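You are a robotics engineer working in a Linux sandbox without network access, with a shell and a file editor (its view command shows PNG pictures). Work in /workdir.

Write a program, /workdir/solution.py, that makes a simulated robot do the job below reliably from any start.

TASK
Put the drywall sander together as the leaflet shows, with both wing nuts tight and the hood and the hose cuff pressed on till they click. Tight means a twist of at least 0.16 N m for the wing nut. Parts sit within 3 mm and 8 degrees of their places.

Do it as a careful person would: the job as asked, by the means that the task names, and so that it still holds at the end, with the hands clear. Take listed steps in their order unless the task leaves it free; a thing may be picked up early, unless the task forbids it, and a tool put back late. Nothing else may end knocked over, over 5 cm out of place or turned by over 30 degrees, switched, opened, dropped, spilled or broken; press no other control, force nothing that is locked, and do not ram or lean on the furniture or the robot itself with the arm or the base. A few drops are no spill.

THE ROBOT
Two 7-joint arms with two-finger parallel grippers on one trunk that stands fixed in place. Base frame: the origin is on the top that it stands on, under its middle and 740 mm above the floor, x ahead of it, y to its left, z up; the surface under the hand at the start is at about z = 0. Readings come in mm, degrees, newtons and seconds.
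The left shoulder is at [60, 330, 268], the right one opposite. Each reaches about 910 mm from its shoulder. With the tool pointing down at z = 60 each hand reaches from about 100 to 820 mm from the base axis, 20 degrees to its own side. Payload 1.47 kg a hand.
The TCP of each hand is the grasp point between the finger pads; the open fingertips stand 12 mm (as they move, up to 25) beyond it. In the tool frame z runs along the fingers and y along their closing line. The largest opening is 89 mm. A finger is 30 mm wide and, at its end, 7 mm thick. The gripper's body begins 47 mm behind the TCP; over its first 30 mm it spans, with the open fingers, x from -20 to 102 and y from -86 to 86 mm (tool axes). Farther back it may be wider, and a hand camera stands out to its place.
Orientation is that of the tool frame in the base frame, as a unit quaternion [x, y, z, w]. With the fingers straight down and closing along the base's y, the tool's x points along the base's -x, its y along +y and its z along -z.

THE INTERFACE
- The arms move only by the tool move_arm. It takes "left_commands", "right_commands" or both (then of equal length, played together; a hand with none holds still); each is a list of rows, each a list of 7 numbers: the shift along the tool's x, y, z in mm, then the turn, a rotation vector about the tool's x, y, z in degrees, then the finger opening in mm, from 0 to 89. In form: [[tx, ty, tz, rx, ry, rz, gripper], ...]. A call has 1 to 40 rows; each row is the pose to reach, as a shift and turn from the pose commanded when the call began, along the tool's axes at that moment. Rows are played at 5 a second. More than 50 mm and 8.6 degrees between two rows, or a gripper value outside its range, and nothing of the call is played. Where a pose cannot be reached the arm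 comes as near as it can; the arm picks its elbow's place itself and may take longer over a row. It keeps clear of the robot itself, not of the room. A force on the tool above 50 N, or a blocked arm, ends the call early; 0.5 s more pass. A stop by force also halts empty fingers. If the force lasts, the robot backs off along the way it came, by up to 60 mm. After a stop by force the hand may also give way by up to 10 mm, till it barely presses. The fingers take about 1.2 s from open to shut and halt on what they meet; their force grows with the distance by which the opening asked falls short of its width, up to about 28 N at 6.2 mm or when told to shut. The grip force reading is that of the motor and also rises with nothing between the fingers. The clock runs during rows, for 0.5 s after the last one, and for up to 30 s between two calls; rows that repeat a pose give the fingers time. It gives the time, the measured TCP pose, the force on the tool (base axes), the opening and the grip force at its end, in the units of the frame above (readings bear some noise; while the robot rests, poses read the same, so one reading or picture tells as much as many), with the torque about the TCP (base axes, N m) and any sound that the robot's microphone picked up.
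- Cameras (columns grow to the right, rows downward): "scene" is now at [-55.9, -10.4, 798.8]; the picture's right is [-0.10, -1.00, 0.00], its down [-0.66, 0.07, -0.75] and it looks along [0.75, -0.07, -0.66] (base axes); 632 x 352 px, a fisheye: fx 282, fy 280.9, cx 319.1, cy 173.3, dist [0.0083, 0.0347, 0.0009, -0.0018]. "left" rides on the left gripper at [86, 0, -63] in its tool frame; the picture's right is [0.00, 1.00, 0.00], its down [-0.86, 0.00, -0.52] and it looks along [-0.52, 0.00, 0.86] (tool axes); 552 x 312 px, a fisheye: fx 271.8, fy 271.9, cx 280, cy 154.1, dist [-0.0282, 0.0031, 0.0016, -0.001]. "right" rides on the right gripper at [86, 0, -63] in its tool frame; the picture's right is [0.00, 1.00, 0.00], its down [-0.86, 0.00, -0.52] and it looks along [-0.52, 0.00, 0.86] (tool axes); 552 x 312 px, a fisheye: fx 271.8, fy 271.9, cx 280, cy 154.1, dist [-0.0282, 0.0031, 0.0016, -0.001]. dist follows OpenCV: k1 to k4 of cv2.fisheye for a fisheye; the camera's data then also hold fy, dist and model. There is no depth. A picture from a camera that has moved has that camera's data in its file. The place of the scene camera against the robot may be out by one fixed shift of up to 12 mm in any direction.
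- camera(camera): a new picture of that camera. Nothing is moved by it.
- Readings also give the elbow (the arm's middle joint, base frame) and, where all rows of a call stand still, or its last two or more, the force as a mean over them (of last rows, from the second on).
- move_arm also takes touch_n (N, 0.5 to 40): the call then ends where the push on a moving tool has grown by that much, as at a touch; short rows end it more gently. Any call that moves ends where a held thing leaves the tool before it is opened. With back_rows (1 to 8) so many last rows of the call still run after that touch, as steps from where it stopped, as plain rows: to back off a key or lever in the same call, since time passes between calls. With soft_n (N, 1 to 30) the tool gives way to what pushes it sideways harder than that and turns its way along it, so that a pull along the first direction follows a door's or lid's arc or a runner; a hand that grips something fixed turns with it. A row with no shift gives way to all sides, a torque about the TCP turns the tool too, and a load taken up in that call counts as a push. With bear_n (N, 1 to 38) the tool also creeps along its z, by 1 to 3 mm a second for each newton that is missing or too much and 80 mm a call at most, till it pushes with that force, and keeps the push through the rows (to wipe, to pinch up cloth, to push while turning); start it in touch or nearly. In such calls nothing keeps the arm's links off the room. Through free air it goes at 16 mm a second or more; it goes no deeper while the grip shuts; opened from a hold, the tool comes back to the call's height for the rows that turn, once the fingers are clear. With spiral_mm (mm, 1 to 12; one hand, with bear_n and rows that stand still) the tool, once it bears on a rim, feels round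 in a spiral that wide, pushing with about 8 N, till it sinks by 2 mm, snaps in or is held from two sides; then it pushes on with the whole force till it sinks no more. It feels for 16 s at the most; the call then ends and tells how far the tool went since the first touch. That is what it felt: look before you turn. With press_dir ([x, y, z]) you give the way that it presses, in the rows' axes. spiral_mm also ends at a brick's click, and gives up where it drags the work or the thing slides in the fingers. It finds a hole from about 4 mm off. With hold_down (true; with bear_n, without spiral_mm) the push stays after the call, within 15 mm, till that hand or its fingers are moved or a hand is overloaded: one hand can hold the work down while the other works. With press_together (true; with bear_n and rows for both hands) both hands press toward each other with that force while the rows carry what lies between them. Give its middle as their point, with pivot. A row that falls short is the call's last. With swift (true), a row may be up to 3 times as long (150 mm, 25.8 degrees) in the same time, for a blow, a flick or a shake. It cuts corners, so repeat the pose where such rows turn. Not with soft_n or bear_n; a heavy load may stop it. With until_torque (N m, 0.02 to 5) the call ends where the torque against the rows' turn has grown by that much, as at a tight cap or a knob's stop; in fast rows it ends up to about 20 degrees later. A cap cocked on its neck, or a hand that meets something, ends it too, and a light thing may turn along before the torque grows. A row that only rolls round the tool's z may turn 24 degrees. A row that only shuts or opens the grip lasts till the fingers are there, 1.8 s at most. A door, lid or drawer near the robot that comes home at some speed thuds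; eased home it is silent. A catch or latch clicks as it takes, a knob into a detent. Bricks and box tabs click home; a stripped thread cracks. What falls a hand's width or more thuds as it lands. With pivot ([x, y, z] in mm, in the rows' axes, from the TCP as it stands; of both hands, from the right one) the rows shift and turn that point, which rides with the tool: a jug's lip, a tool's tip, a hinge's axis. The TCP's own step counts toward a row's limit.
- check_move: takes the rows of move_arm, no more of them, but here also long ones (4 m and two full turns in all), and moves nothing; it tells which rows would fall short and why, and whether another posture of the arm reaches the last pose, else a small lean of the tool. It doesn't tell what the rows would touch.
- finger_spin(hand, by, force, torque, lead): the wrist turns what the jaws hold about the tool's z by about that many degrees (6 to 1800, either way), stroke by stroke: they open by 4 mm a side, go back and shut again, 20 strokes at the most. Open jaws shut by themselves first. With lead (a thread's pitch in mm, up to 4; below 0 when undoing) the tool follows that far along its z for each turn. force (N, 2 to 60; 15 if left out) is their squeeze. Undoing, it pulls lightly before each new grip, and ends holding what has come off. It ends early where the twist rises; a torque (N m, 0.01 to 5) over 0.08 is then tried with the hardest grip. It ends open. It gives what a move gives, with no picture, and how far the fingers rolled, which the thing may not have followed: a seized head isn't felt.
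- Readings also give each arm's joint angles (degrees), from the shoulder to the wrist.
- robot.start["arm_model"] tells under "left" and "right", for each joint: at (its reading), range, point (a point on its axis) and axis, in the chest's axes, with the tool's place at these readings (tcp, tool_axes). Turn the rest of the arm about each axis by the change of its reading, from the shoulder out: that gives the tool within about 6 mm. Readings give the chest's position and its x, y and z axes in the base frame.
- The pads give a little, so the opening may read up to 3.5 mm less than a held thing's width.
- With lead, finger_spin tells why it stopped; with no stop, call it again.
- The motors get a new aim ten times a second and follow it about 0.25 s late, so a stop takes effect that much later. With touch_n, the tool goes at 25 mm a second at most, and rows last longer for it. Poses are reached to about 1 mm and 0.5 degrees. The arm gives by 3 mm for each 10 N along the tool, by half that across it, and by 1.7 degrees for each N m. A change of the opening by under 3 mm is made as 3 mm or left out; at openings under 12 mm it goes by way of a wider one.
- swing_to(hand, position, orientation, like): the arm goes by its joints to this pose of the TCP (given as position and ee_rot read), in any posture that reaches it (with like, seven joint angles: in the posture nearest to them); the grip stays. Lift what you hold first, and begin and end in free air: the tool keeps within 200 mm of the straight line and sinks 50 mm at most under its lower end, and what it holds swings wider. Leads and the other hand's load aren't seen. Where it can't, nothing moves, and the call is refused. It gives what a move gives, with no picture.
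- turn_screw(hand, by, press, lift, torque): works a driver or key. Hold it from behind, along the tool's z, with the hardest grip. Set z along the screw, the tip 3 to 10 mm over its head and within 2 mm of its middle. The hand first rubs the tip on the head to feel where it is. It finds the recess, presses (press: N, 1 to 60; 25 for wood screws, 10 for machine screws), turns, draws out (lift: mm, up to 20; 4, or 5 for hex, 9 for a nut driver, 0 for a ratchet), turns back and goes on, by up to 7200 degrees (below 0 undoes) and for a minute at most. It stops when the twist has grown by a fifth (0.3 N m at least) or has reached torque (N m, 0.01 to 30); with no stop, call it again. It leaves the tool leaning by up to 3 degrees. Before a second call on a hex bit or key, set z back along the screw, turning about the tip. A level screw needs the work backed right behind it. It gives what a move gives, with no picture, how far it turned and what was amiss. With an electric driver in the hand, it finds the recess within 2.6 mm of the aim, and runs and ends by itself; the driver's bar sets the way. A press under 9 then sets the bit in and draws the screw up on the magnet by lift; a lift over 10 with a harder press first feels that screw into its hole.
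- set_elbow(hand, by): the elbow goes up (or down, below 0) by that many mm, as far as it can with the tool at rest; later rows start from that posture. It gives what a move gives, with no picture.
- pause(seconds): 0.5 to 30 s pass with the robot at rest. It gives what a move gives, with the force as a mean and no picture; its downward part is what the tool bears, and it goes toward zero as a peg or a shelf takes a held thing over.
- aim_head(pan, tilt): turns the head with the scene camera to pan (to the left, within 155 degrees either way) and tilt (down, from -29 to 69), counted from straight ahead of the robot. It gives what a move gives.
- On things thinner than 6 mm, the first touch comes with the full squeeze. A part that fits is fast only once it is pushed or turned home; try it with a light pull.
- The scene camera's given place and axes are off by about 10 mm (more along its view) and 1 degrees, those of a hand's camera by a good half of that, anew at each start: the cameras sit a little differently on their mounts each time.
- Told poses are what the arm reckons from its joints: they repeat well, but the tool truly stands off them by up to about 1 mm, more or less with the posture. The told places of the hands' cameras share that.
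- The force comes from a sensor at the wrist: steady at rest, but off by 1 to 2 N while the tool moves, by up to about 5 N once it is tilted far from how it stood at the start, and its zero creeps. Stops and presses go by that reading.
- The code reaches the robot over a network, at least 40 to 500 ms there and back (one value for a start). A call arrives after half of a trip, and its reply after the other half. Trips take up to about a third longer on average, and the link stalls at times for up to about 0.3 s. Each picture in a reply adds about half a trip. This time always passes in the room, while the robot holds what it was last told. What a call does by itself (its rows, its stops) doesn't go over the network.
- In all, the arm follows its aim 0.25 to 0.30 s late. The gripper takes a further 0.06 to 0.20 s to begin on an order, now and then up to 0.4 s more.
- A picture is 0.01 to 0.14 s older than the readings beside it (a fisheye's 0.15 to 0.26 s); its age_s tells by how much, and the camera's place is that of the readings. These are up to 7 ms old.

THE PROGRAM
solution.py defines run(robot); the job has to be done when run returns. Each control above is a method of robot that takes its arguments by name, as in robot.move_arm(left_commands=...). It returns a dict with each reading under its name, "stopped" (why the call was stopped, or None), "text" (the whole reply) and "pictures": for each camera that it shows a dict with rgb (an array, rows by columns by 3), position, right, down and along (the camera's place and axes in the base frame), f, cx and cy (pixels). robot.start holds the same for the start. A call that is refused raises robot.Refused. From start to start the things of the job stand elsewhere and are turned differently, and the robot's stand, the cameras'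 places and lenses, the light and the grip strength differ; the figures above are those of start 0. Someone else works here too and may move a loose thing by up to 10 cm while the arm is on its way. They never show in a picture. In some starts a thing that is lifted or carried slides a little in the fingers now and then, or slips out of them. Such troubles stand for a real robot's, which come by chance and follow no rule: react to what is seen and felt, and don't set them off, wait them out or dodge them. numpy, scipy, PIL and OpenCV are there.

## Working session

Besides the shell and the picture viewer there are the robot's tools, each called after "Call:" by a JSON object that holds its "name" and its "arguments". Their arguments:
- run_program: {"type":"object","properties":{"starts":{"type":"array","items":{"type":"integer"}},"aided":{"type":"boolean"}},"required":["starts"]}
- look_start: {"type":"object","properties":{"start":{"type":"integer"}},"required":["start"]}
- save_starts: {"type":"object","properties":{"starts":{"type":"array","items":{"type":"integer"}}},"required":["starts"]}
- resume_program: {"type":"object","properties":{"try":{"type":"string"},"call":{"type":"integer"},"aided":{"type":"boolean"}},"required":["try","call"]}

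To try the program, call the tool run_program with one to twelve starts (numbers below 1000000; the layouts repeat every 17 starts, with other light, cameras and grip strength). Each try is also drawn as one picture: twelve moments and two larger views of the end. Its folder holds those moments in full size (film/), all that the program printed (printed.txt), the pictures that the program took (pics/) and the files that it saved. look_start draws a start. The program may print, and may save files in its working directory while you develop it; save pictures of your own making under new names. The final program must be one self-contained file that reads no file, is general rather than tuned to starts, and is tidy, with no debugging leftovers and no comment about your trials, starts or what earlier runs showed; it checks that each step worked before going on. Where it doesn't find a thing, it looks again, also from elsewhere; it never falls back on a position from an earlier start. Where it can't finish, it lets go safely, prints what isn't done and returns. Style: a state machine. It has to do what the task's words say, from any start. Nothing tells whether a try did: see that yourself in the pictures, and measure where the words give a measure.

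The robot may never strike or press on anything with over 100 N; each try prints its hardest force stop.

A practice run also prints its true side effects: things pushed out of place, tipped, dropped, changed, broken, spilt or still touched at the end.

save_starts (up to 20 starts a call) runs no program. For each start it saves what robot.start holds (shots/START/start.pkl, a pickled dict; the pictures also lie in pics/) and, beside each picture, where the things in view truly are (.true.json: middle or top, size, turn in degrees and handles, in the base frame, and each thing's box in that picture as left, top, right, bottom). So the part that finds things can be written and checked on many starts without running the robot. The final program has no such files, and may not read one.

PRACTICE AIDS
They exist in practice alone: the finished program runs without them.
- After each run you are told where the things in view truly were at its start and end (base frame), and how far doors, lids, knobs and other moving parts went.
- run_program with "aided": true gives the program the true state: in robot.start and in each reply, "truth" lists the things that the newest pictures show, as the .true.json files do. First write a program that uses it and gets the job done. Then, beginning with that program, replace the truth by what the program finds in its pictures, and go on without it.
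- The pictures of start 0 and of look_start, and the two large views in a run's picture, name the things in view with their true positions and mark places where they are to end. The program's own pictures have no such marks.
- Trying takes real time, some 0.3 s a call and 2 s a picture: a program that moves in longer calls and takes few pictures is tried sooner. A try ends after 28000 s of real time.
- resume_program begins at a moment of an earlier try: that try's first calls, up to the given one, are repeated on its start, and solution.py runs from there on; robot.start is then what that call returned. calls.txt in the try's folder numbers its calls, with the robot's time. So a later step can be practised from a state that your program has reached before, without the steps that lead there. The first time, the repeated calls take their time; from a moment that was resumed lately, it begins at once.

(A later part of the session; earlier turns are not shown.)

```bash
cd /workdir; cat src/30_arms*
```

```text
# ---------------------------------------------------------------- the arms

PAD_HALF_WIDTH = 15.0
WIDE_OPEN = 89.0
HOVER, LAST_DROP = 45.0, 6.0
TRAVEL_HEIGHT = 160.0
JOINT_RESERVE = (0, 0, 0, 0, 0, 0, 12)
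MOST_SWIVEL = 75.0
CAMERA_ON_TOOL = pose(np.array([[0, 1, 0], [-0.857, 0, -0.515], [-0.515, 0, 0.857]]).T, (86, 0, -63))


def tip_length(opening):
    """How far the fingertips stand beyond the TCP; their links swing on an arc."""
    return np.sqrt(55.0 ** 2 - (35.5 - (WIDE_OPEN - opening) / 2) ** 2) - 30.0


def finger_solids(opening):
    tip, inner = tip_length(opening), opening / 2
    solids = []
    for side in (-1, 1):
        solids.append(box(both(PAD_HALF_WIDTH), side * np.array([inner, inner + 7]), (tip - 38, tip)))
        solids.append(box(both(10), side * np.array([inner + 7, inner + 14]), (tip - 55, tip - 11)))
        solids.append(box(both(13), side * np.array([inner + 2, inner + 24]), (tip - 70, tip - 38)))
    return solids


def finger_balls(opening):
    """The fingers as balls (x, y, z, radius) in the tool frame."""
    tip, inner = tip_length(opening), opening / 2
    balls = []
    for side in (-1, 1):
        pad = itertools.product(np.linspace(-14, 14, 8), (1, 6), (1, 5, 10, 18, 27, 36))
        balls += [(x, side * (inner + y), tip - z, 1) for x, y, z in pad]
        back = itertools.product((-6, 0, 6), (15, 24, 33, 42))
        balls += [(x, side * (inner + 10), tip - z, 4.5) for x, z in back]
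        balls += [(0, side * (inner + y), tip - z, 14) for y, z in ((10, 48), (22, 58))]
        balls += [(0, side * (56 + inner / 3), -z, 14) for z in (48, 66)]
    return np.array(balls, float)


def finger_ends(opening):
    """The corners of the fingertips, as balls of no size."""
    across = [side * (opening / 2 + out) for side in both(1) for out in (0, 7)]
    return np.array(list(itertools.product(both(PAD_HALF_WIDTH), across, [tip_length(opening)], [0])))


HAND_BALLS = np.array(
    [(0, y, -z, r) for y in (-32, 0, 32) for z, r in ((68, 24), (92, 28))]
    + [(0, y, -z, 35) for y in both(15) for z in (115, 140)]
    + [(0, 0, -z, 41) for z in (170, 200, 230, 255)]
    + [(86, y, -z, 19) for y in both(8) for z in (66, 80)]
    + [(62, 0, -92, 12), (42, 0, -104, 12)]
    + [(-38, y, -z, 22) for y in both(12) for z in (96, 112)], float)


POSTURE_SEEDS = ([(swivel, 0, 60) for swivel in (0, 40, -40, 80, -80)] + [(0, twist, 60) for twist in both(80)]
                 + [(0, twist, -40) for twist in both(60)])


def plain_posture(turn, lean, roll):
    """Joint angles with the elbow on top and the fingers straight down."""
    return np.array([turn, lean, 0, 105 - lean, 0, 75, roll], float)


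PARKED = plain_posture(-80, -10, 0)


class Chain:
    """Kinematics of one arm, for many postures at once."""

    def __init__(self, model, chest):
        self.rest = np.array(model["at"], float)
        self.low, self.high = np.array(model["range"], float).T + np.outer((1, -1), JOINT_RESERVE)
        self.points = apply(chest, model["point"])
        axes = np.array(model["axis"]) @ chest[:3, :3].T
        self.axes = axes / np.linalg.norm(axes, axis=1, keepdims=True)
        self.cross = np.array([np.cross(np.eye(3), axis) for axis in self.axes])
        turn = Rotation.from_matrix(np.array(model["tool_axes"]).T).as_matrix()
        self.tool = chest @ pose(turn, model["tcp"])
        self.shoulder = self.points[0]

    def forward(self, joints):
        """Tool poses, and a point on each joint's axis with its direction."""
        angles = np.radians(joints - self.rest)[..., None, None]
        turns = np.eye(3) + np.sin(angles) * self.cross + (1 - np.cos(angles)) * (self.cross @ self.cross)
        steps = np.tile(np.eye(4), (len(joints), 7, 1, 1))
        steps[..., :3, :3] = turns
        steps[..., :3, 3] = self.points - (turns @ self.points[..., None])[..., 0]
        for i in range(1, 7):
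            steps[:, i] = steps[:, i - 1] @ steps[:, i]
        points = (steps[..., :3, :3] @ self.points[..., None])[..., 0] + steps[..., :3, 3]
        axes = (steps[..., :3, :3] @ self.axes[..., None])[..., 0]
        return steps[:, 6] @ self.tool, points, axes

    def jacobian(self, tool, points, axes):
        lever = (tool[:, None, :3, 3] - points) / 1000
        return np.concatenate([np.cross(axes, lever), axes], -1).transpose(0, 2, 1)

    def step(self, joints, goals, damping=1e-6):
        """The least change of the joints towards the goals, as the arm itself makes it."""
        tool, points, axes = self.forward(joints)
        turn = Rotation.from_matrix(goals[..., :3, :3] @ tool[:, :3, :3].transpose(0, 2, 1))
        error = np.hstack([(goals[..., :3, 3] - tool[:, :3, 3]) / 1000, turn.as_rotvec()])
        J = self.jacobian(tool, points, axes)
        weights = np.linalg.solve(J @ J.transpose(0, 2, 1) + damping * np.eye(6), error[..., None])
        change = np.degrees(J.transpose(0, 2, 1) @ weights)[..., 0]
        change *= 25 / np.maximum(np.abs(change).max(1, keepdims=True), 25)
        return joints + change, np.linalg.norm(error, axis=1)

    def follow(self, joints, path):
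        """Postures along a tool path (steps x starts x 7), NaN from where it is lost."""
        postures, lost = [], np.zeros(len(joints), bool)
        for goal in path:
            before = joints
            for _ in range(4):
                joints, error = self.step(joints, goal)
            lost |= (error > 1e-3) | (np.abs(joints - before).max(1) > 24)
            postures.append(np.where(lost[:, None], np.nan, joints))
        return np.array(postures)

    def solve(self, goals):
        """Several postures for each tool pose (goals x tries x 7), NaN where none was found."""
        signs = np.sign(self.forward(np.array([[0, 0, 0, 180.0, 0, 0, 0]]))[2][0, :, 2])
        seeds = []
        for goal in goals:
            bearing = heading(goal[:3, 3] - 240 * goal[:3, 2] - self.shoulder)
            seeds += [[signs[0] * (bearing - swivel), -10, signs[2] * swivel, 130, twist, wrist, 0]
                      for swivel, twist, wrist in POSTURE_SEEDS]
        joints = np.array(seeds, float)
        goals = np.repeat(goals, len(joints) // len(goals), 0)
        left = self.forward(joints)[0][:, :3, :3].transpose(0, 2, 1) @ goals[:, :3, :3]
        roll = np.arctan2(left[:, 1, 0] - left[:, 0, 1], left[:, 0, 0] + left[:, 1, 1])
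        joints[:, 6] = np.degrees(roll) * np.sign(self.axes[6] @ self.tool[:3, 2])
        for damping in np.geomspace(1e-2, 1e-5, 24):
            joints, error = self.step(joints, goals, damping)
            joints[:, 6] = wrap(joints[:, 6])
            joints[:, :6] = np.clip(joints[:, :6], self.low[:6] + 9, self.high[:6] - 9)
        joints[error > 1e-3] = np.nan
        return joints.reshape(-1, len(POSTURE_SEEDS), 7)

    def balls(self, points, axes):
        """Upper arm and forearm as balls (postures x balls x 4)."""
        shoulder, top, elbow, wrist = points[:, 1], points[:, 2], points[:, 3], points[:, 4]
        bend = wrist + axes[:, 4] * np.sum((elbow - wrist) * axes[:, 4], -1, keepdims=True)
        beside = -np.sign(self.shoulder[1]) * axes
        balls = [(shoulder + t * (top - shoulder) + out * beside[:, 1], r)
                 for t, out, r in ((-0.05, 85, 42), (-0.1, 0, 70), (0.3, 25, 72), (0.6, 0, 55), (0.85, 0, 55))]
        balls += [(elbow + out * beside[:, 3], 58) for out in both(35)]
        balls += [(bend + t * (wrist - bend) + out * beside[:, 3], r)
                  for t, out, r in ((0.15, -25, 64), (0.35, 0, 50), (0.55, 0, 48))]
        balls += [(bend + t * (wrist - bend) + out * beside[:, 5], r)
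                  for t, out, r in ((0.76, -25, 54), (1, -35, 50), (1, 30, 50))]
        return np.stack([np.c_[centre, np.full(len(centre), r)] for centre, r in balls], 1)


def ball_gap(a, b):
    """Least distance between two sets of balls, for each posture."""
    apart = np.linalg.norm(a[:, :, None, :3] - b[:, None, :, :3], axis=-1)
    return (apart - a[:, :, None, 3] - b[:, None, :, 3]).min((1, 2))


def placed_balls(poses, balls):
    centres = apply(np.asarray(poses), balls[:, :3])
    return np.concatenate([centres, np.broadcast_to(balls[:, 3:], centres.shape[:-1] + (1,))], -1)


def lifts(*tools):
    """The ways to leave tool poses: straight up, and backwards too where one of them leans far."""
    return (raised, backed) if max(tool[2, 2] for tool in tools) > -0.9 else (raised,)


class Arm:
    """One arm: its readings, its moves, and the planning of its ways."""

    def __init__(self, cell, name):
        self.cell, self.name = cell, name
        start = cell.reading
        chest = pose(np.array(start["chest axes"]).T, start["chest position"])
        self.chain = Chain(start["arm_model"][name], chest)
        self.commanded = self.tool
        self.opening = WIDE_OPEN if self.width > WIDE_OPEN - 2 else self.width
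        self.mount = np.eye(4)
        self.calibrated = False
        self.load = None
        self.side = np.sign(self.chain.shoulder[1])
        self.parking_place = self.chain.forward(PARKED[None])[0][0, :3, 3]

    def read(self, key):
        return np.array(self.cell.reading[f"{self.name}_{key}"], float)

    @property
    def tool(self):
        return pose(Rotation.from_quat(self.read("ee_rot")).as_matrix(), self.read("position"))

    @property
    def width(self):
        return float(self.read("grip_width"))

    @property
    def joints(self):
        return self.read("joint angles")

    @property
    def other(self):
        return next(arm for arm in self.cell.arms if arm is not self)

    def rows(self, path):
        """Tool poses as rows, their turn vectors running on past a half turn."""
        back, rows, turn = inverse(self.commanded), [], np.zeros(3)
        for step in (back @ goal for goal in path):
            short = turn_vector(step)
            long = short - 360 * short / max(np.linalg.norm(short), 1e-9)
            turn = min(short, long, key=lambda way: np.linalg.norm(way - turn))
            rows.append([*map(float, step[:3, 3]), *map(float, turn), float(self.opening)])
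        return rows

    def play(self, path, pressing=False, **options):
        """Plays tool poses as rows, in as few calls as will do; tells why it stopped, if it did.

        The arm's small standing error is taken up as it goes, unless it is meant to give under a push.
        """
        path = list(path)
        while path:
            rows = list(itertools.takewhile(lambda row: np.linalg.norm(row[3:6]) < 200, self.rows(path[:40])))
            reply = self.cell.call("move_arm", **{f"{self.name}_commands": rows}, **options)
            goal, path = path[len(rows) - 1], path[len(rows):]
            distance, angle = gap(goal, self.tool)
            if pressing and not reply["stopped"]:
                self.commanded = goal
            elif reply["stopped"] or distance > 2.5 or angle > 1.5:
                self.commanded = self.tool
            else:
                drift = inverse(goal) @ self.tool
                self.commanded = goal @ shift(*0.3 * drift[:3, 3]) @ spin(*0.3 * turn_vector(drift))
            if reply["stopped"]:
                return reply["stopped"]
        return None

    def move(self, goal, step=40.0, rest=0, **options):
        return self.play(tool_line(self.commanded, goal, step=step) + [goal] * rest, **options)

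    def feel(self, goal, force, slow=12.0):
        """Moves straight to a pose, the last stretch slowly, till it touches; tells whether it did."""
        way = goal[:3, 3] - self.commanded[:3, 3]
        length = max(np.linalg.norm(way), 1e-6)
        slow = min(slow, length)
        marks = np.r_[np.linspace(length, slow, int(np.ceil((length - slow) / 8)) + 1)[1:],
                      np.linspace(slow, 0, min(int(slow / (1.2 if force < 20 else 0.6)), 28) + 2)[1:], 0]
        if self.play([shift(*-way * mark / length) @ goal for mark in marks], pressing=True, touch_n=force):
            return True
        short = (goal - self.tool)[:3, 3] @ way / length
        if short > 1.5:
            self.play([shift(*-way * short / length) @ goal], pressing=True)
        return short > 1.5

    def grip(self, opening):
        opening = float(np.clip(opening, 0, WIDE_OPEN))
        if opening != self.opening:
            self.opening = opening
            self.play([self.commanded])
        return self.width

    def picture(self):
        return Picture(self.cell.call("camera", camera=self.name)["pictures"][self.name], self)

    def body(self, joints):
        """The whole arm as balls."""
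        tool, points, axes = self.chain.forward(joints[None])
        fingers = np.array([(0, y, -10, 36) for y in both(28)], float)
        hand = placed_balls(tool, np.vstack([HAND_BALLS, fingers]))
        return np.concatenate([self.chain.balls(points, axes), hand], 1)

    def ease(self, postures, shared=True, agile=True):
        """How much room each posture has, to limits, to the robot and to the room; above 0 will do.

        shared: the other arm counts where it stands, not where it parks.
        """
        shape = postures.shape[:-1]
        postures = postures.reshape(-1, 7)
        ease = np.full(len(postures), -1e3)
        found = ~np.isnan(postures[:, 0])
        if found.any():
            joints = postures[found]
            tool, points, axes = self.chain.forward(joints)
            links, hand = self.chain.balls(points, axes), placed_balls(tool, HAND_BALLS)
            outer = np.concatenate([links[:, -3:], hand], 1)
            margins = [np.minimum(joints - self.chain.low, self.chain.high - joints).min(1) - 4,
                       ball_gap(outer, links[:, :5]) - 5,
                       self.cell.room.clearance(links[:, 3:]) - 12]
            if agile:
                agility = np.linalg.svd(self.chain.jacobian(tool, points, axes), compute_uv=False)[:, -1]
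                margins.append((agility - 0.035) * 500)
            neighbour = self.other.body(self.other.joints if shared or self.other.is_parked() else PARKED)
            margins.append(ball_gap(np.concatenate([links, hand], 1), neighbour) - 10)
            ease[found] = np.min(margins, 0)
        return ease.reshape(shape)

    def comfort(self, postures, shared=True):
        """Above 0 for a posture that will do: 1 where it is roomy and plain, less where cramped or twisted."""
        ease = self.ease(postures, shared)
        twist = np.nan_to_num(np.abs(postures[..., [2, 4]]).sum(-1))
        return np.clip(ease / 25, 0, 1) / (1 + (twist / 150) ** 2)

    def reaches(self, goals, shared=False):
        """The comfort of the best posture for each tool pose."""
        return self.comfort(self.chain.solve(np.array(goals)), shared).max(1) if len(goals) else np.zeros(0)

    def room_for_hand(self, tools, opening=None):
        """Clearance of the hand and what it holds at each of these poses."""
        balls = [HAND_BALLS, finger_balls(self.opening if opening is None else opening)[::3]]
        if self.load:
            balls.append(placed_balls(self.load.in_hand, self.load.part.shape.balls))
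        return self.cell.room.clearance(placed_balls(tools, np.vstack(balls)))

    def upright(self, T, scatter=0.0):
        """A fingers-down pose near T, at a handy distance from the shoulder."""
        x, y, yaw = scatter * self.cell.dice.normal(size=3)
        out = np.array([max(T[0, 3] + x, 280), T[1, 3] + y]) - self.chain.shoulder[:2]
        at = self.chain.shoulder[:2] + out * np.clip(np.linalg.norm(out), 300, 600) / np.linalg.norm(out)
        return tool_pose((*at, max(T[2, 3], TRAVEL_HEIGHT)), tool_angles(T)[1] + yaw)

    def routes(self, goal):
        """Tool paths to the goal: plain ones first, then detours by way of upright poses."""
        start = self.commanded
        ways = [(height, None) for height in (0, TRAVEL_HEIGHT)] + [(TRAVEL_HEIGHT, 0), (260, None), (260, 0)]
        ways += [(TRAVEL_HEIGHT, 40), (260, 40)] * 2
        for (height, scatter), lift in itertools.product(ways, lifts(start, goal)):
            out, back = [start, lift(start, height)], [lift(goal, height), goal]
            if scatter is not None:
                out.append(self.upright(out[-1], scatter))
                back.insert(0, self.upright(back[0], scatter))
            yaw = wrap(tool_angles(back[0])[1] - tool_angles(out[-1])[1])
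            for winding in (0, -360 * np.sign(yaw)):
                yield polyline(start, out[1:]) + tool_line(out[-1], back[0], winding) + polyline(back[0], back[1:])

    def postures(self, goal, then=(), shared=True):
        """Plainly reached postures at a pose from which the poses `then` can follow, the best first."""
        postures = self.chain.solve(goal[None])[0]
        postures = postures[self.ease(postures, shared) > 0]
        if not len(postures):
            return postures, np.zeros(0)
        plain = np.zeros(len(postures), bool)
        for lift in lifts(goal):
            if not plain.any():
                above = lift(goal, TRAVEL_HEIGHT)
                out = self.chain.follow(postures, [goal] + polyline(goal, [above, self.upright(above)]))
                out[..., 6] = np.clip(out[..., 6], -150, 150)
                plain = (self.ease(out, shared).min(0) > 0) & (np.abs(out[-1, :, 4]) < 75) & (out[-1, :, 5] > 0)
        comfort = plain * self.comfort(self.chain.follow(postures, [goal] + polyline(goal, then)), shared).min(0)
        best = [i for i in np.argsort(-comfort) if comfort[i] > 0]
        return postures[best], comfort[best]

    def comfort_along(self, poses):
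        """The comfort of the best posture in which the arm can follow these poses, once the other one is parked."""
        return self.postures(poses[0], poses[1:], shared=False)[1].max(initial=0)

    def travel(self, goal, then=(), rest=0):
        """Goes to a pose in free air, in a posture from which the poses `then` can follow."""
        if not (self.find_way(goal, then, rest) or (self.untwist() and self.find_way(goal, then, rest))):
            raise Blocked(f"no clear way for the {self.name} arm")

    def find_way(self, goal, then=(), rest=0):
        """Takes the first good route to a pose, swinging the elbow over if need be; tells whether it arrived."""
        onward = polyline(goal, then)
        ends, comfort = self.postures(goal, then)
        if not len(ends):
            raise Blocked(f"the {self.name} arm has no posture for that pose")
        for _ in range(3):
            slack = min(0.0, self.ease(self.joints[None])[0] - 3)
            for path in filter(self.is_clear, self.routes(goal)):
                if self.runs_well(path, onward, 0.5 * comfort[0], slack):
                    self.finish(path, rest)
                    return True
                index, hops = self.junction(path, ends[comfort > 0.6 * comfort[0]], slack)
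                if hops and self.allows(path[:index + 1]):
                    self.finish(path[:index + 1])
                    self.swivel(hops)
                    if self.runs_well(path[index:], onward, 0.25 * comfort[0], slack):
                        self.finish(path[index:], rest)
                        return True
                    break
            else:
                break
        return False

    def is_clear(self, path):
        """Whether hand and load have room along a path: as much as at its ends, and more between them."""
        tools = np.array([self.commanded, *path])
        room = self.room_for_hand(tools)
        away = np.linalg.norm(tools[:, None, :3, 3] - tools[[0, -1], :3, 3], axis=-1)
        return np.all(room > np.minimum((np.minimum(room[[0, -1]], 20) - 3 + 0.2 * away).min(1), 30))

    def runs_well(self, path, onward, comfort, slack):
        along = self.chain.follow(self.joints[None], path + onward)[:, 0]
        return (self.comfort(along[len(path) - 1:]).min() > comfort and self.ease(along).min() > slack
                and self.allows(path + onward))

    def junction(self, path, ends, slack):
        """Where on a path the elbow can swing over into a posture that arrives well, and the postures between."""
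        out = self.chain.follow(self.joints[None], path)
        back = self.chain.follow(ends, path[::-1])[::-1]
        usable = ((np.minimum.accumulate(self.ease(out)) > slack) & (self.room_for_hand(np.array(path)) > 30)[:, None]
                  & (np.minimum.accumulate(self.ease(back)[::-1])[::-1] > 0))
        change = np.where(usable, np.abs(out - back).max(-1), np.inf)
        index, end = np.unravel_index(change.argmin(), change.shape)
        if not 5 < change[index, end] < 150:
            return 0, []
        return index, self.hops(out[index, 0], back[index, end], path[index], slack)

    def hops(self, start, end, tool, slack):
        """Postures that lead from one posture at a tool pose to another, if there is room for them."""
        between = np.linspace(start, end, 3 * int(np.abs(end - start).max() / 30 + 1) + 1)
        for _ in range(6):
            between, error = self.chain.step(between, tool)
        smooth = error.max() < 1e-3 and np.abs(np.diff(between, axis=0)).max() < 20
        return list(between[3::3]) if smooth and self.ease(between, agile=False).min() > slack else []

    def swivel(self, postures):
        """Swings the arm through postures that leave the tool where it is."""
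        tool = self.commanded
        for joints in postures:
            try:
                reply = self.cell.call(
                    "swing_to", hand=self.name, position=tool[:3, 3].tolist(), like=joints.tolist(),
                    orientation=Rotation.from_matrix(tool[:3, :3]).as_quat().tolist())
            except self.cell.robot.Refused:
                return
            self.commanded = self.tool
            if reply["stopped"]:
                raise Setback(f"the {self.name} arm was stopped: {reply['stopped']}")

    def finish(self, path, rest=0):
        stopped = self.play(path + path[-1:] * rest)
        if stopped or gap(self.tool, path[-1])[0] > 6:
            raise Setback(f"the {self.name} arm did not arrive: {stopped or 'it fell short'}")

    def allows(self, path):
        """Asks the robot whether the arm can follow this path from where it stands."""
        picks = np.unique(np.linspace(0, len(path) - 1, 40).round().astype(int))
        reply = self.cell.robot.check_move(**{f"{self.name}_commands": self.rows([path[i] for i in picks])})
        return "fall short" not in reply["text"]

    def travel_to_any(self, goals, rest=0):
        """Goes to the first of these poses that can be reached."""
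        goals = [T for T, room in zip(goals, self.room_for_hand(np.array(goals))) if room > 15]
        tries = 0
        for batch in range(0, len(goals), 8):
            for goal, comfort in zip(goals[batch:], self.reaches(goals[batch:batch + 8], shared=True)):
                if comfort > 0.2 and tries < 10:
                    tries += 1
                    with contextlib.suppress(Blocked):
                        return self.travel(goal, rest=rest)
        raise Blocked(f"the {self.name} arm reaches none of the poses asked")

    def draw_back(self):
        """Takes a hand that has little room straight towards its shoulder."""
        if self.room_for_hand(self.commanded[None])[0] < 20:
            inward = (self.chain.shoulder - self.commanded[:3, 3]) * (1, 1, 0)
            self.move(shift(*100 * inward / np.linalg.norm(inward)) @ self.commanded)

    def is_parked(self):
        return np.linalg.norm(self.read("position") - self.parking_place) < 40

    def straighten(self, turns, lean):
        """Goes into the nearest plain posture that it reaches, with the shoulder turned and leaning so."""
        rolls = np.unique(np.clip(self.joints[6], (-120, -60, 0), (120, 60, 0)))
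        postures = np.array([plain_posture(turn, lean, roll) for turn in turns for roll in rolls])
        tools = self.chain.forward(postures)[0]
        usable = np.flatnonzero((self.room_for_hand(tools) > 15) & (self.ease(postures) > 0))
        for i in sorted(usable, key=lambda i: gap(tools[i], self.tool)[0] + abs(postures[i, 6] - self.joints[6]))[:6]:
            with contextlib.suppress(Blocked):
                if self.find_way(tools[i]):
                    if np.abs(postures[i] - self.joints).max() > 6:
                        self.swivel(self.hops(self.joints, postures[i], self.tool, 0))
                    return True
        return False

    def untwist(self):
        """Brings an elbow that has swung far round back to the top, which it can only with the shoulder's lean kept."""
        return abs(self.joints[2]) > MOST_SWIVEL and self.straighten(range(-80, 81, 20), 20 * np.sign(self.joints[1]))

    def park(self):
        """Turns the arm away to its own side, and swings its shoulder out of the other arm's way."""
        goal = PARKED[:1], PARKED[1]
        if not (self.is_parked() or self.straighten(*goal) or (self.untwist() and self.straighten(*goal))):
            raise Blocked(f"the {self.name} arm finds no way to its parking place")


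class Cell:
    """The robot, its last readings, and what is known of the room."""

    def __init__(self, robot):
        self.robot, self.reading = robot, dict(robot.start)
        self.dice = np.random.default_rng(0)
        self.arms = [Arm(self, "left"), Arm(self, "right")]
        self.room = Room([arm.chain.shoulder for arm in self.arms])
        self.clicks = 0

    def call(self, name, **arguments):
        reply = getattr(self.robot, name)(**arguments)
        self.reading.update(reply)
        self.clicks += sum(line.startswith("heard") and ("snap" in line or "click" in line)
                           for line in reply["text"].splitlines())
        return reply
```

```bash
cd /workdir; cat src/20_parts* src/50_eyes*; cat dev/debug.py
```

```text
# ---------------------------------------------------------------- the parts

PLATE_HALF, PLATE_TOP = (140.0, 45.0), 14.0
STUD_X, STUD_TOP, PORT_X = 120.0, 34.0, 60.0
PLATE_HOLES = np.array([(x, y, PLATE_TOP) for x in range(-60, 61, 30) for y in both(12)], float)
HALF_TURN, FULL_TURN = range(0, 180, 10), range(0, 360, 12)
BOARD_HALF, BOARD_FLOOR, BOARD_RIM, RIM_WIDTH = (125.0, 120.0), 6.0, 12.0, 5.0


class Shape:
    """A rigid thing as convex solids; upright, its origin lies in the middle of its foot."""

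    def __init__(self, name, solids, mask=None, rests=()):
        self.name, self.solids, self.mask, self.rests = name, solids, mask, rests
        self.corners = np.vstack([solid.corners for solid in solids])
        self.middle = (self.corners.min(0) + self.corners.max(0)) / 2
        self.half = self.corners.max(0) - self.middle
        self.radius = np.linalg.norm(self.corners - self.middle, axis=1).max()
        spread = [solid.middle + solid.half * np.array(cell) * ((0.8, 0.8, 1) if solid.cylinder else 1)
                  for solid in solids for cell in itertools.product((-1, 0, 1), repeat=3)]
        self.balls = np.c_[np.array(spread), np.ones(len(spread))]

    def distance(self, points):
        return np.min([solid.distance(points) for solid in self.solids], 0)

    def resting(self, turn, at, ground):
        """The pose in which the shape, turned so, lies on the ground with its middle over a point."""
        middle = apply(turn, self.middle)
        return shift(at[0] - middle[0], at[1] - middle[1], ground - apply(turn, self.corners)[:, 2].min()) @ turn


def wing(side):
    outline = ((6, 2.5), (16.5, 8.5), (19, 16), (17, 21), (11.5, 21), (6, 12))
    return Solid([(x, side * y, z) for x in both(1.5) for y, z in outline])


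def fence(half, width, z):
    """Four walls round a rectangle, on its inside."""
    return ([box((x, x - np.sign(x) * width), both(half[1]), z) for x in both(half[0])]
            + [box(both(half[0]), (y, y - np.sign(y) * width), z) for y in both(half[1])])


PLATE = Shape("plate", [box(*map(both, PLATE_HALF), (0, PLATE_TOP)), *fence((82, 28), 4, (PLATE_TOP, 22))]
              + [drum(((PLATE_TOP, 3), (STUD_TOP, 3)), x=x) for x in both(STUD_X)],
              "untanned", [(spin(), HALF_TURN)])
BAR = Shape("clamp bar", [box(both(13), both(43), (0, 10))], "hood",
            [(spin(), HALF_TURN), (spin(y=90), HALF_TURN)])
NUT = Shape("wing nut", [drum(((0, 7.5), (12, 7.4))), wing(1), wing(-1)], "grey",
            [(spin(), HALF_TURN), (spin(y=123), FULL_TURN)]
            + [(spin(y=90) @ spin(z=roll), FULL_TURN) for roll in (-19, 0, 19)])
GRID = Shape("dust grid", [box(both(77), both(23), (0, 6)), box(both(24), both(4), (6, 21))], "slats",
             [(spin(), HALF_TURN)])
HOOD = Shape("hood", [box(both(84.7), both(30.8), (0, 27)), drum(((27, 16), (74, 15.5)), x=PORT_X),
                      box((-80, -64), both(10), (27, 61)), box((10, 26), both(10), (27, 61)),
                      rounded_box((-82, 28), both(14), (60, 80), 6)], "hood",
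             [(spin(x=roll), FULL_TURN) for roll in (0, 108, -108)])
RING = Shape("suction ring", [drum(((0, 21.5), (18, 21.5)))], "red",
             [(spin(), [0]), (spin(y=90), HALF_TURN)])
CUFF = Shape("hose cuff", [drum(((0, 20), (27.5, 20))), drum(((27.5, 18), (60, 17.8)))], "black",
             [(spin(), [0]), (spin(y=180), [0]), (spin(y=94), FULL_TURN)])
PARTS = (HOOD, CUFF, BAR, BAR, RING, GRID, NUT, NUT)
BOARD = Shape("board", [box(*map(both, BOARD_HALF), (0, BOARD_FLOOR))])
RIM = Shape("rim", fence(BOARD_HALF, RIM_WIDTH, (0, BOARD_RIM)))
LEAFLET_LEAN = 27.0
LEAFLET = Shape("leaflet", [box((0, 140), both(212), (-70, 300))])
ARM_BASE = Shape("arm base", [drum(((0, 64), (14, 64))), drum(((0, 48), (200, 48))),
                              box((-120, 0), both(30), (0, 60))])
GUARD = Shape("space that the robot keeps free round an arm's base",
              [drum(((28, 67.5), (95, 67.5)), x=16, rounding=8), drum(((95, 54), (200, 54)), x=11)])
OVERHEAD = Shape("space of the panel lift", [box((495, 1500), (0, 1200), (525, 1200))])
COLUMN = Shape("column", [drum(((0, 60), (150, 60))), drum(((150, 45), (900, 45)), x=-15)])


class Thing:
    """A shape at a place (None while it is unknown); a fitted part has its seat in the plate's frame too."""

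    def __init__(self, shape, place=None):
        self.shape, self.place, self.seat = shape, place, None

    @property
    def middle(self):
        return apply(self.place, self.shape.middle)

    def distance(self, balls):
        """Least distance of each set of balls from this thing, up to 40."""
        centres, radii = apply(inverse(self.place), balls[..., :3].reshape(-1, 3)), balls[..., 3].ravel()
        near = (np.abs(centres - self.shape.middle) - self.shape.half).max(1) - radii < 40
        distance = np.full(len(radii), 40.0)
        distance[near] = self.shape.distance(centres[near]) - radii[near]
        return distance.reshape(balls.shape[:-1]).min(-1)


class Room:
    """What stands on the table, for keeping clear of it."""

    def __init__(self, shoulders):
        self.things = [Thing(COLUMN, shift()), Thing(OVERHEAD, shift())]
        self.things += [Thing(shape, shift(*at[:2])) for at in shoulders for shape in (ARM_BASE, GUARD)]
        self.plate = Thing(PLATE)
        self.things += [self.plate, *map(Thing, PARTS)]

    def all(self, shape):
        return [thing for thing in self.things if thing.shape is shape]

    def loose(self):
        return [thing for thing in self.things if thing.shape in PARTS and thing.seat is None]

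    def fitted(self):
        return [thing for thing in self.things if thing.seat is not None]

    def seats(self, shape):
        """The poses in the plate's frame that the next part of this shape may take."""
        if shape in (RING, CUFF):
            port = self.all(HOOD)[0].seat @ shift(PORT_X, 0, 27 if shape is RING else 47)
            return [port @ spin(z=yaw) for yaw in range(0, 360, 15)]
        if shape in (GRID, HOOD):
            return [shift(z=PLATE_TOP) @ spin(z=yaw) for yaw in (0, 180)]
        taken = [np.sign(part.seat[0, 3]) for part in self.fitted() if part.shape is shape]
        height, yaws = (PLATE_TOP, (0, 180)) if shape is BAR else (PLATE_TOP + 10, range(0, 360, 20))
        return [shift(x, 0, height) @ spin(z=yaw) for x in both(STUD_X) if np.sign(x) not in taken for yaw in yaws]

    def move_plate(self, place):
        self.plate.place = place
        for part in self.fitted():
            part.place = place @ part.seat

    def grounded(self, shape, place):
        """A pose set down on the ground, if it is that near to it."""
        corners = apply(place, shape.corners)
        height = (corners[:, 2] - self.ground(corners)).min()
        return shift(z=-height) @ place if -4 < height < 2 else place

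    def ground(self, points):
        """Height of the table, a board or the plate under points."""
        points = np.asarray(points, float)
        height = np.zeros(points.shape[:-1])
        for floor in self.all(BOARD) + [self.plate] * (self.plate.place is not None):
            inside = np.all(np.abs(apply(inverse(floor.place), points)[..., :2]) < floor.shape.half[:2], -1)
            height = np.where(inside, PLATE_TOP if floor is self.plate else BOARD_FLOOR, height)
        return height

    def headroom(self, balls):
        """Least height of each set of balls (sets x balls x 4) over the ground."""
        return (balls[..., 2] - balls[..., 3] - self.ground(balls[..., :3])).min(-1)

    def elbowroom(self, balls, without=()):
        """Least distance of each set of balls from the things, up to 40."""
        least = np.full(len(balls), 40.0)
        for thing in self.things:
            if thing.place is not None and thing.shape is not BOARD and thing not in without:
                least = np.minimum(least, thing.distance(balls))
        return least

    def space_round(self, part):
        return self.elbowroom(np.r_[part.middle, 30][None, None], [part])[0]

    def clearance(self, balls, without=()):
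        return np.minimum(self.headroom(balls), self.elbowroom(balls, without))


# ---------------------------------------------------------------- looking round

SURVEY_VIEWS = ((68, 340), (35, 430), (35, 300), (-5, 310), (-45, 300))
CLEAR_MATCH, SURE_MATCH = 0.42, 0.85
GLOSSY = (HOOD, CUFF)
MOST_MOUNT_ERROR = (25.0, 2.8)


def view_pose(at, yaw, elevation, distance, off_centre=0.0):
    """The tool pose whose camera sees a point from this elevation and distance, so far off its axis."""
    tool = tool_pose((0, 0, 0), yaw, 59 - elevation + off_centre)
    sight = (spin(z=yaw) @ spin(y=elevation))[:3, 0]
    return shift(*(np.asarray(at) - distance * sight - apply(tool, CAMERA_ON_TOOL[:3, 3]))) @ tool


def views(at, yaws, elevations, distances, off_centre=0.0):
    return [view_pose(at, yaw, elevation, distance, off_centre)
            for distance in distances for elevation in elevations for yaw in yaws]


def yaws_round(arm):
    """Yaws all round, the nearest to the hand's own first."""
    return tool_angles(arm.commanded)[1] + np.array(sorted(range(-180, 180, 20), key=abs))


class Eyes:
    """Takes pictures with the hands' cameras and keeps the room up to date."""

    def __init__(self, cell):
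        self.cell, self.room, self.plate = cell, cell.room, cell.room.plate

    def look(self, arm, poses):
        """A picture from the first of these poses that the arm can reach."""
        arm.other.park()
        arm.grip(WIDE_OPEN)
        arm.travel_to_any(poses, rest=1)
        return arm.picture()

    def hiding(self, but=None):
        """The known things, whose image must not be taken for another's; a coloured part shows against the plate."""
        things = [thing for thing in self.room.things
                  if thing.place is not None and thing is not but and thing.shape not in (BOARD, RIM, GUARD, OVERHEAD)]
        if but and but.shape not in (NUT, GRID) and (but.place is None or self.room.ground(but.middle) == PLATE_TOP):
            pale = [self.plate] + [part for part in self.room.fitted() if part.shape is GRID]
            return [thing for thing in things if thing not in pale]
        return things

    def sweep(self, scatter):
        """Pictures of the whole table from above; scatter varies the points of view."""
        pictures = []
        for arm in self.cell.arms[::-1]:
            for inward, reach in SURVEY_VIEWS:
                bearing = -arm.side * inward
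                at = arm.chain.shoulder + reach * spin(z=bearing)[:3, 0] + self.cell.dice.uniform(-scatter, scatter, 3)
                yaws = bearing + np.array([180, 150, 210, 100, 260])
                with contextlib.suppress(Blocked):
                    pictures.append(self.look(arm, views(at * (1, 1, 0), yaws, (80, 70), [400])))
        if not pictures:
            raise Setback("no view of the table")
        return pictures

    def survey(self, scatter=0):
        """Finds the leaflet and the plate, calibrates the cameras on the plate, then finds the rest."""
        pictures = self.sweep(scatter)
        mosaic = Mosaic(pictures)
        if not self.room.all(LEAFLET):
            place = mosaic.find_leaflet(self.hiding())
            if place is None:
                raise Setback("the leaflet was not found")
            self.room.things.append(Thing(LEAFLET, place))
        self.find_plate(mosaic)
        for arm in self.cell.arms:
            if not arm.calibrated:
                self.calibrate(arm, [picture for picture in pictures if picture.arm is arm], scatter)
        mosaic = Mosaic(pictures)
        self.room.things = [thing for thing in self.room.things if thing.shape not in (BOARD, RIM)]
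        for _ in range(2):
            place = mosaic.find_board(self.hiding() + self.room.all(BOARD))
            if place is not None:
                self.room.things += [Thing(BOARD, place), Thing(RIM, place)]
        for part in self.room.loose():
            part.place = None
        self.find_missing(mosaic)

    def find_plate(self, mosaic):
        """Cameras that are not yet calibrated may disagree, so single pictures are tried as well."""
        hidden = [thing for thing in self.hiding() if thing.shape not in PARTS + (PLATE,)]
        place = mosaic.find(PLATE, self.room, hidden)
        if place is None:
            place = mosaic.find(PLATE, self.room, hidden, singly=True)
        if place is not None:
            flipped = self.plate.place is not None and place[:3, 0] @ self.plate.place[:3, 0] < 0
            self.room.move_plate(place @ spin(z=180 * flipped))
        elif not self.room.fitted():
            raise Setback("the plate was not found")

    def find_missing(self, mosaic):
        """Looks for the parts whose place is unknown: beside the plate first, then on it too."""
        for on_plate, part in itertools.product((False, True), self.room.loose()):
            if part.place is None:
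                part.place = mosaic.find(part.shape, self.room, self.hiding(but=part if on_plate else None))

    def calibrate(self, arm, pictures, scatter):
        """Works out how the camera sits on the hand, from the plate's holes seen from all round."""
        bearing = heading(self.plate.middle - arm.chain.shoulder) + self.cell.dice.uniform(-scatter, scatter)
        for turn, elevation, distance in ((50, 80, 240), (120, 62, 200), (240, 70, 215), (310, 58, 200)):
            yaws = bearing + turn + np.array([0, 15, -15, 30, -30])
            with contextlib.suppress(Blocked):
                pictures.append(self.look(arm, views(self.plate.middle, yaws, [elevation], [distance, distance + 50])))
        for _ in range(2):
            fit = fit_holes(pictures, self.plate.place, calibrate=True)
            if fit is None or np.any(np.greater(gap(np.eye(4), fit[1]), MOST_MOUNT_ERROR)):
                arm.mount, arm.calibrated = np.eye(4), False
                raise Setback(f"the {arm.name} camera could not be calibrated")
            arm.mount, arm.calibrated = fit[1], True
            self.room.move_plate(fit[0])

    def close_pictures(self, arm, thing):
        """Near pictures of a thing: from straight above, and aslant from another side."""
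        distances = 130 + 0.8 * thing.shape.radius + thing.shape.half[2] + np.array([15, 75, 150])
        off_centre = 14 - thing.shape.radius / 15
        pictures = [self.look(arm, views(thing.middle, yaws_round(arm), (88, 100, 75), distances, off_centre))]
        yaws = tool_angles(arm.commanded)[1] + np.array([60, -60, 90, -90, 35, -35])
        beside = [arm.commanded @ shift(y=y) for y in (70, -70, 45, -45)]
        with contextlib.suppress(Blocked):
            pictures.append(self.look(arm, views(thing.middle, yaws, (72, 62), distances[:2], off_centre) + beside))
        return pictures

    def measure(self, arm, part):
        """Measures a loose part from near by; looks farther round if it is not where it was."""
        for _ in range(3):
            last = part.middle
            pictures = self.close_pictures(arm, part)
            looks = [(picture, picture.open_view(self.hiding(but=part))) for picture in pictures]
            sighting = locate(part.shape, last, 25, self.room.ground(last), looks, guess=part.place)
            if sighting.match > CLEAR_MATCH:
                part.place = self.room.grounded(part.shape, sighting.place)
                if np.linalg.norm(part.middle - last) < 30:
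                    return self.review(arm, pictures, part)
            else:
                part.place = None
                self.seek(arm, last)
                if part.place is None:
                    break
        part.place = None
        raise Setback(f"the {part.shape.name} is not where it was seen")

    def review(self, arm, pictures, part):
        """Makes sure that a part's neighbours still lie where they were seen."""
        gone = [other for other in self.room.loose() if other is not part and other.place is not None
                and np.linalg.norm(other.middle - part.middle) < 130 and self.is_gone(other, pictures)]
        if gone:
            for other in gone:
                other.place = None
            self.seek(arm, part.middle)

    def is_gone(self, thing, pictures):
        """Whether pictures show the place of a thing without the thing in it; glossy black may look grey."""
        chart = Chart(thing.middle, (1.6 * thing.shape.radius,) * 2, min(40 / thing.shape.radius, 1.5))
        covered = seen = whole = 0
        for picture in pictures:
            pixels, inside = chart.pixels(picture), chart.shadow(thing.shape.solids, thing.place, picture.eye)
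            view = inside * sample(picture.open_view(self.hiding(but=thing)), pixels)
            mask = np.maximum(picture.masks[thing.shape.mask], picture.masks["grey"] * (thing.shape in GLOSSY))
            covered += np.sum(view * sample(mask, pixels))
            seen, whole = seen + view.sum(), max(whole, inside.sum())
        return seen > 0.4 * whole and covered < (0.3 if thing.shape in (NUT, RING) else 0.68) * seen

    def confirm(self, arm, part):
        """Makes sure, from just above it, that a part still lies where it was measured."""
        picture = arm.picture()
        looks = [(picture, picture.open_view(self.hiding(but=part)))]
        sighting = refine(part.shape, part.place, looks, leeway(part.shape, part.place), reaches=(12, 7, 4, 2.5))
        if sighting.match < CLEAR_MATCH:
            nearby = locate(part.shape, part.middle, 40, self.room.ground(part.middle), looks)
            sighting = nearby if nearby.match > sighting.match + 0.25 else sighting
        moved = np.linalg.norm(apply(sighting.place, part.shape.middle) - part.middle)
        gone = sighting.match < SURE_MATCH and self.is_gone(part, [picture])
        if gone or (sighting.match > CLEAR_MATCH and moved > 4):
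            raise Setback(f"the {part.shape.name} has been moved")

    def seek(self, arm, near):
        """Looks for the missing parts round a point."""
        pictures = []
        for offset in both(45):
            poses = views((near[0] + offset, near[1], 0), yaws_round(arm), (90, 75), (330, 400))
            with contextlib.suppress(Blocked):
                pictures.append(self.look(arm, poses))
        if pictures:
            self.find_missing(Mosaic(pictures))

    def measure_plate(self, arm):
        """Measures the plate from near by: by its holes, else by its outline, or by the hood once that is on."""
        for _ in range(2):
            hood = next((part for part in self.room.fitted() if part.shape is HOOD), None)
            base = hood or self.plate
            pictures = self.close_pictures(arm, base)
            covers = [part for part in self.room.fitted() if part.shape in (RING, CUFF)]
            covers += [thing for thing in self.hiding() if thing is not self.plate and thing.seat is None]
            looks = [(picture, picture.open_view(covers)) for picture in pictures]
            spread = leeway(base.shape, base.place)
            sighting = refine(base.shape, base.place, looks, spread, reaches=(14, 7, 4, 2.5, 2.5))
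            if sighting.match > 0.3:
                place = sighting.place @ inverse(hood.seat) if hood else sighting.place
                place = shift(*place[:2, 3]) @ spin(z=heading(place[:3, 0]))
                bare = all(part.shape in (BAR, NUT) for part in self.room.fitted())
                fit = fit_holes(pictures, place) if bare else None
                self.room.move_plate(fit[0] if fit else place)
                return pictures
            self.survey(scatter=30)
        raise Setback("the plate could not be measured")


import pickle,time,traceback,builtins
np.set_printoptions(precision=1,suppress=True,linewidth=200)
NAMES={'sander plate':PLATE,'clamp bar':BAR,'wing nut':NUT,'dust grid':GRID,'sander hood':HOOD,'suction ring':RING,'hose cuff':CUFF,'sander hood board':BOARD,'sander parts board':BOARD}
DBG=dict(pics=[],truth=[],state='',t=0,n=0,swings=0,plans=[],sum=[])
MAXSB=8
LOG=open('log.txt','w')
def log(*a): builtins.print(f"[{DBG['t']:.0f}s c{time.process_time():.0f} #{DBG['n']}]",*a,file=LOG,flush=True)
def print(*a): log('!!',*a); builtins.print(f"[{DBG['t']:.0f}s #{DBG['n']}]",*a)
class Spy:
    def __init__(s,r): s.r=r; s.Refused=r.Refused; s.start=r.start
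    def __getattr__(s,n):
        f=getattr(s.r,n)
        def g(**k):
            try: o=f(**k)
            except s.Refused as e: log('   REFUSED',n,e,np.round(k.get('like',[]))); raise
            DBG['n']+=1; DBG['t']=o.get('time_s',DBG['t'])
            if n=='check_move' and 'fall short' in o['text']: log('   check:',o['text'][o['text'].find('('):][:150])
            if n=='move_arm' and DBG['state'][:4] in('MAKE','PLAC') and 'touch_n' in k:
                h=[x for x in k if x.endswith('commands')][0][:-9]; log('      ',np.array(o[h+'_position']),np.array(o[h+'_contact_force']),o['stopped'])
            if n=='swing_to': DBG['swings']+=1
            if o.get('truth'): DBG['truth']=o['truth']
            if o.get('stopped') and 'as much as was asked' not in o['stopped'] and 'amount asked' not in o['stopped']: print('   STOP',o['stopped'][:120])
            for l in o['text'].splitlines():
                if l.startswith('heard'): log('   SOUND',l); DBG['sum'].append(l[7:])
            return o
        return g
def hook(cls,name):
    def deco(f):
        old=getattr(cls,name); setattr(cls,name,lambda s,*a,**k:f(old,s,*a,**k))
    return deco
def roomdump(r): return [(t.shape.name,t.place,t.seat) for t in r.things]
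@hook(Arm,'picture')
def _(old,a):
    p=old(a); ok,j=cv2.imencode('.png',p.data['rgb'])
    DBG['pics'].append(dict(p.data,rgb=j,tool=p.tool,width=p.opening,arm=a.name,mount=a.mount,truth=DBG['truth'],state=DBG['state'],time=DBG['t'],n=DBG['n'],room=roomdump(a.cell.room))); return p
@hook(Arm,'finish')
def _(old,a,path,rest=0):
    pred=a.chain.follow(a.joints[None],path)[-1,0]; old(a,path,rest)
    if not np.abs(pred-a.joints).max()<15: log('   posture off',pred,a.joints)
@hook(Arm,'travel')
def _(old,a,goal,then=(),rest=0):
    try: return old(a,goal,then,rest)
    except Blocked as e: log('   blocked:',e,a.joints,goal[:3,3],tool_angles(goal)[0],round(tool_angles(goal)[1])); raise
def true_of(th):
    ts=[t for t in DBG['truth'] if NAMES.get(t['name']) is th.shape and 'centre' in t]
    if not ts or th.place is None: return ''
    t=min(ts,key=lambda t:np.linalg.norm(t['centre']-th.middle))
    return f"err {th.middle-t['centre']} true yaw {t['yaw']} tilt {t['tilt']}"
def desc(th): return f"{th.shape.name} "+('?' if th.place is None else f"{th.middle} yaw {heading(th.place[:3,0]):.1f} tilt {angle_between(th.place[:3,2],UP):.0f} {true_of(th)}")
_ref=refine
def refine(*a,**k):
    r=_ref(*a,**k); DBG['ref']=r; return r
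_loc=locate
def locate(*a,**k):
    r=_loc(*a,**k); DBG['match']=round(float(r.match),2); return r
@hook(Eyes,'measure')
def _(old,s,arm,part): old(s,arm,part); log('measured',arm.name[0],desc(part),'match',DBG['match'])
@hook(Eyes,'confirm')
def _(old,s,arm,part):
    try: old(s,arm,part)
    finally: r=DBG['ref']; log('  confirm %.2f'%r.match,apply(r.place,part.shape.middle)-part.middle)
@hook(Eyes,'measure_plate')
def _(old,s,arm): r=old(s,arm); log('plate',arm.name[0],desc(s.plate),'match %.2f'%DBG['ref'].match); return r
@hook(Eyes,'seek')
def _(old,s,arm,near):
    miss=[p for p in s.room.loose() if p.place is None]; old(s,arm,near); log('SEEK',near,[desc(p) for p in miss])
@hook(Eyes,'calibrate')
def _(old,s,arm,pics,sc): old(s,arm,pics,sc); log('mount',arm.name,arm.mount[:3,3],turn_vector(arm.mount).round(2).tolist(),len(pics))
@hook(Eyes,'survey')
def _(old,s,**k): old(s,**k); log('surveyed; missing',[t.shape.name for t in s.room.things if t.place is None],'boards',len(s.room.all(BOARD)))
@hook(Planner,'plan')
def _(old,s,part,fav,blocked=None):
    DBG['plans'].append(dict(room=roomdump(s.room),part=s.room.things.index(part),fav=fav.name,n=DBG['n'],joints=[a.joints for a in s.arms]))
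    t=time.process_time(); p=old(s,part,fav,blocked)
    if not p: log('plan none',part.shape.name,'%.0fs'%(time.process_time()-t))
    else: g=p.grasp; T=part.place@g.tool; log('plan',g.arm.name[0],'seats' if p.seats else 'places',len(p.seats or p.places),f'w {g.width:.0f}/{g.opening:.0f} lean {lean_angles(-T[:3,2]):.0f} tool',g.tool[:3,3],*([p.places[0][:3,3],'tilt %.0f'%lean_angles(p.places[0][:3,2])] if p.places else []),'room',s.least_room,'%.0fs'%(time.process_time()-t))
    return p
@hook(Hand,'take')
def _(old,s,part,g):
    try: old(s,part,g)
    finally: log('  take width',s.arm.width)
@hook(Hand,'lower')
def _(old,s,goal,force,doubt=3.0):
    r=old(s,goal,force,doubt); log('    lower',s.arm.tool[:3,3],'touch' if r else '-','exp z %.1f'%goal[2,3],'F',force,'w',s.arm.width); DBG['low']=DBG.get('low',0)+1; return r
@hook(Arm,'feel')
def _(old,s,goal,force,slow=12.0):
    r=old(s,goal,force,slow)
    if not s.load: log('    feel',s.tool[:3,3],'touch' if r else '-','goal',goal[:3,3],'F',s.read('contact_force'))
    return r
@hook(Arm,'grip')
def _(old,s,o):
    z=s.tool[2,3]; r=old(s,o)
    if DBG['state'][:4] in('PICK','PLAC') and o<89: log('    grip %.0f -> %.1f'%(o,r),'z %.1f %.1f'%(z,s.tool[2,3]),'F',s.read('contact_force'))
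    return r
@hook(Hand,'find_ledge')
def _(old,s,e,fit): r=old(s,e,fit); log('  ledge %+.1f'%(r[2,3]-e[2,3])); DBG['ledge']=r[2,3]; DBG['low']=0; return r
@hook(Hand,'insert')
def _(old,s,seats): r=old(s,seats); log('  inserted, depth %.1f'%(DBG['ledge']-s.arm.tool[2,3])); DBG['sum'].append(f"{s.arm.load.part.shape.name.split()[-1]}:{DBG['low']-1}"); return r
@hook(Hand,'weigh')
def _(old,s,T):
    r=old(s,T)
    if s.arm.load.part.shape is NUT: log('    weigh %.1f'%r)
    return r
@hook(Hand,'slide')
def _(old,s,part,m): old(s,part,m); log('  slid',part.shape.name,m.slide); DBG['sum'].append('slid-'+part.shape.name[-3:])
@hook(Hand,'slide_plate')
def _(old,s,m):
    log('  sliding plate',desc(s.room.plate),'to',m.places[0][:3,3],heading(m.places[0][:3,0]),m.grasp.arm.name); DBG['sum'].append('slid-plate')
    try: old(s,m)
    finally: log('  slid plate',desc(s.room.plate))
@hook(Hand,'catch_wings')
def _(old,s):
    r=old(s)
    if r: log('    wings risen',r)
    return r
@hook(Hand,'twist')
def _(old,s): r=old(s); DBG.setdefault('tw',[]).append(round(float(r),2)); return r
@hook(Hand,'screw_down')
def _(old,s):
    try: r=old(s); log('  screwed %.2f'%r); DBG['sum'].append('T%.2f/%.1f'%(DBG['tw'][-1],r)); return r
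    finally: log('  twists',DBG.pop('tw',0))
@hook(Hand,'press_on')
def _(old,s,part,place): r=old(s,part,place); log('  pressed',r,'stood %.1f over'%(place[2,3]-part.place[2,3])); return r
for st in State:
    @hook(Job,st.name.lower())
    def _(old,s,st=st):
        if time.process_time()>1500 and st is not State.FINISH: print('CPU LIMIT'); return State.FINISH
        DBG['state']=st.name+' '+(s.part.shape.name if s.part else '')
        if st in(State.PICK,State.FIT,State.SCREW,State.PRESS,State.RESTAGE,State.MAKE_ROOM,State.RECOVER): log(st.name)
        return old(s)
@hook(Job,'after_setback')
def _(old,s,state,trouble):
    if not isinstance(trouble,Setback): log(traceback.format_exc()); print('BUG',repr(trouble))
    DBG['sb']=DBG.get('sb',0)+1
    r=old(s,state,trouble)
    return State.FINISH if r and DBG['sb']>=MAXSB else r
def run(robot):
    j=Job(Spy(robot)); c=j.cell
    try: j.run()
    finally:
        pickle.dump(dict(pics=DBG['pics'],plans=DBG['plans'],room=roomdump(c.room),mounts={a.name:a.mount for a in c.arms},start={k:v for k,v in robot.start.items() if k!='pictures'}),open('data.pkl','wb'))
        print('cpu %.0f'%time.process_time(),'swings',DBG['swings'],*DBG['sum'])
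```

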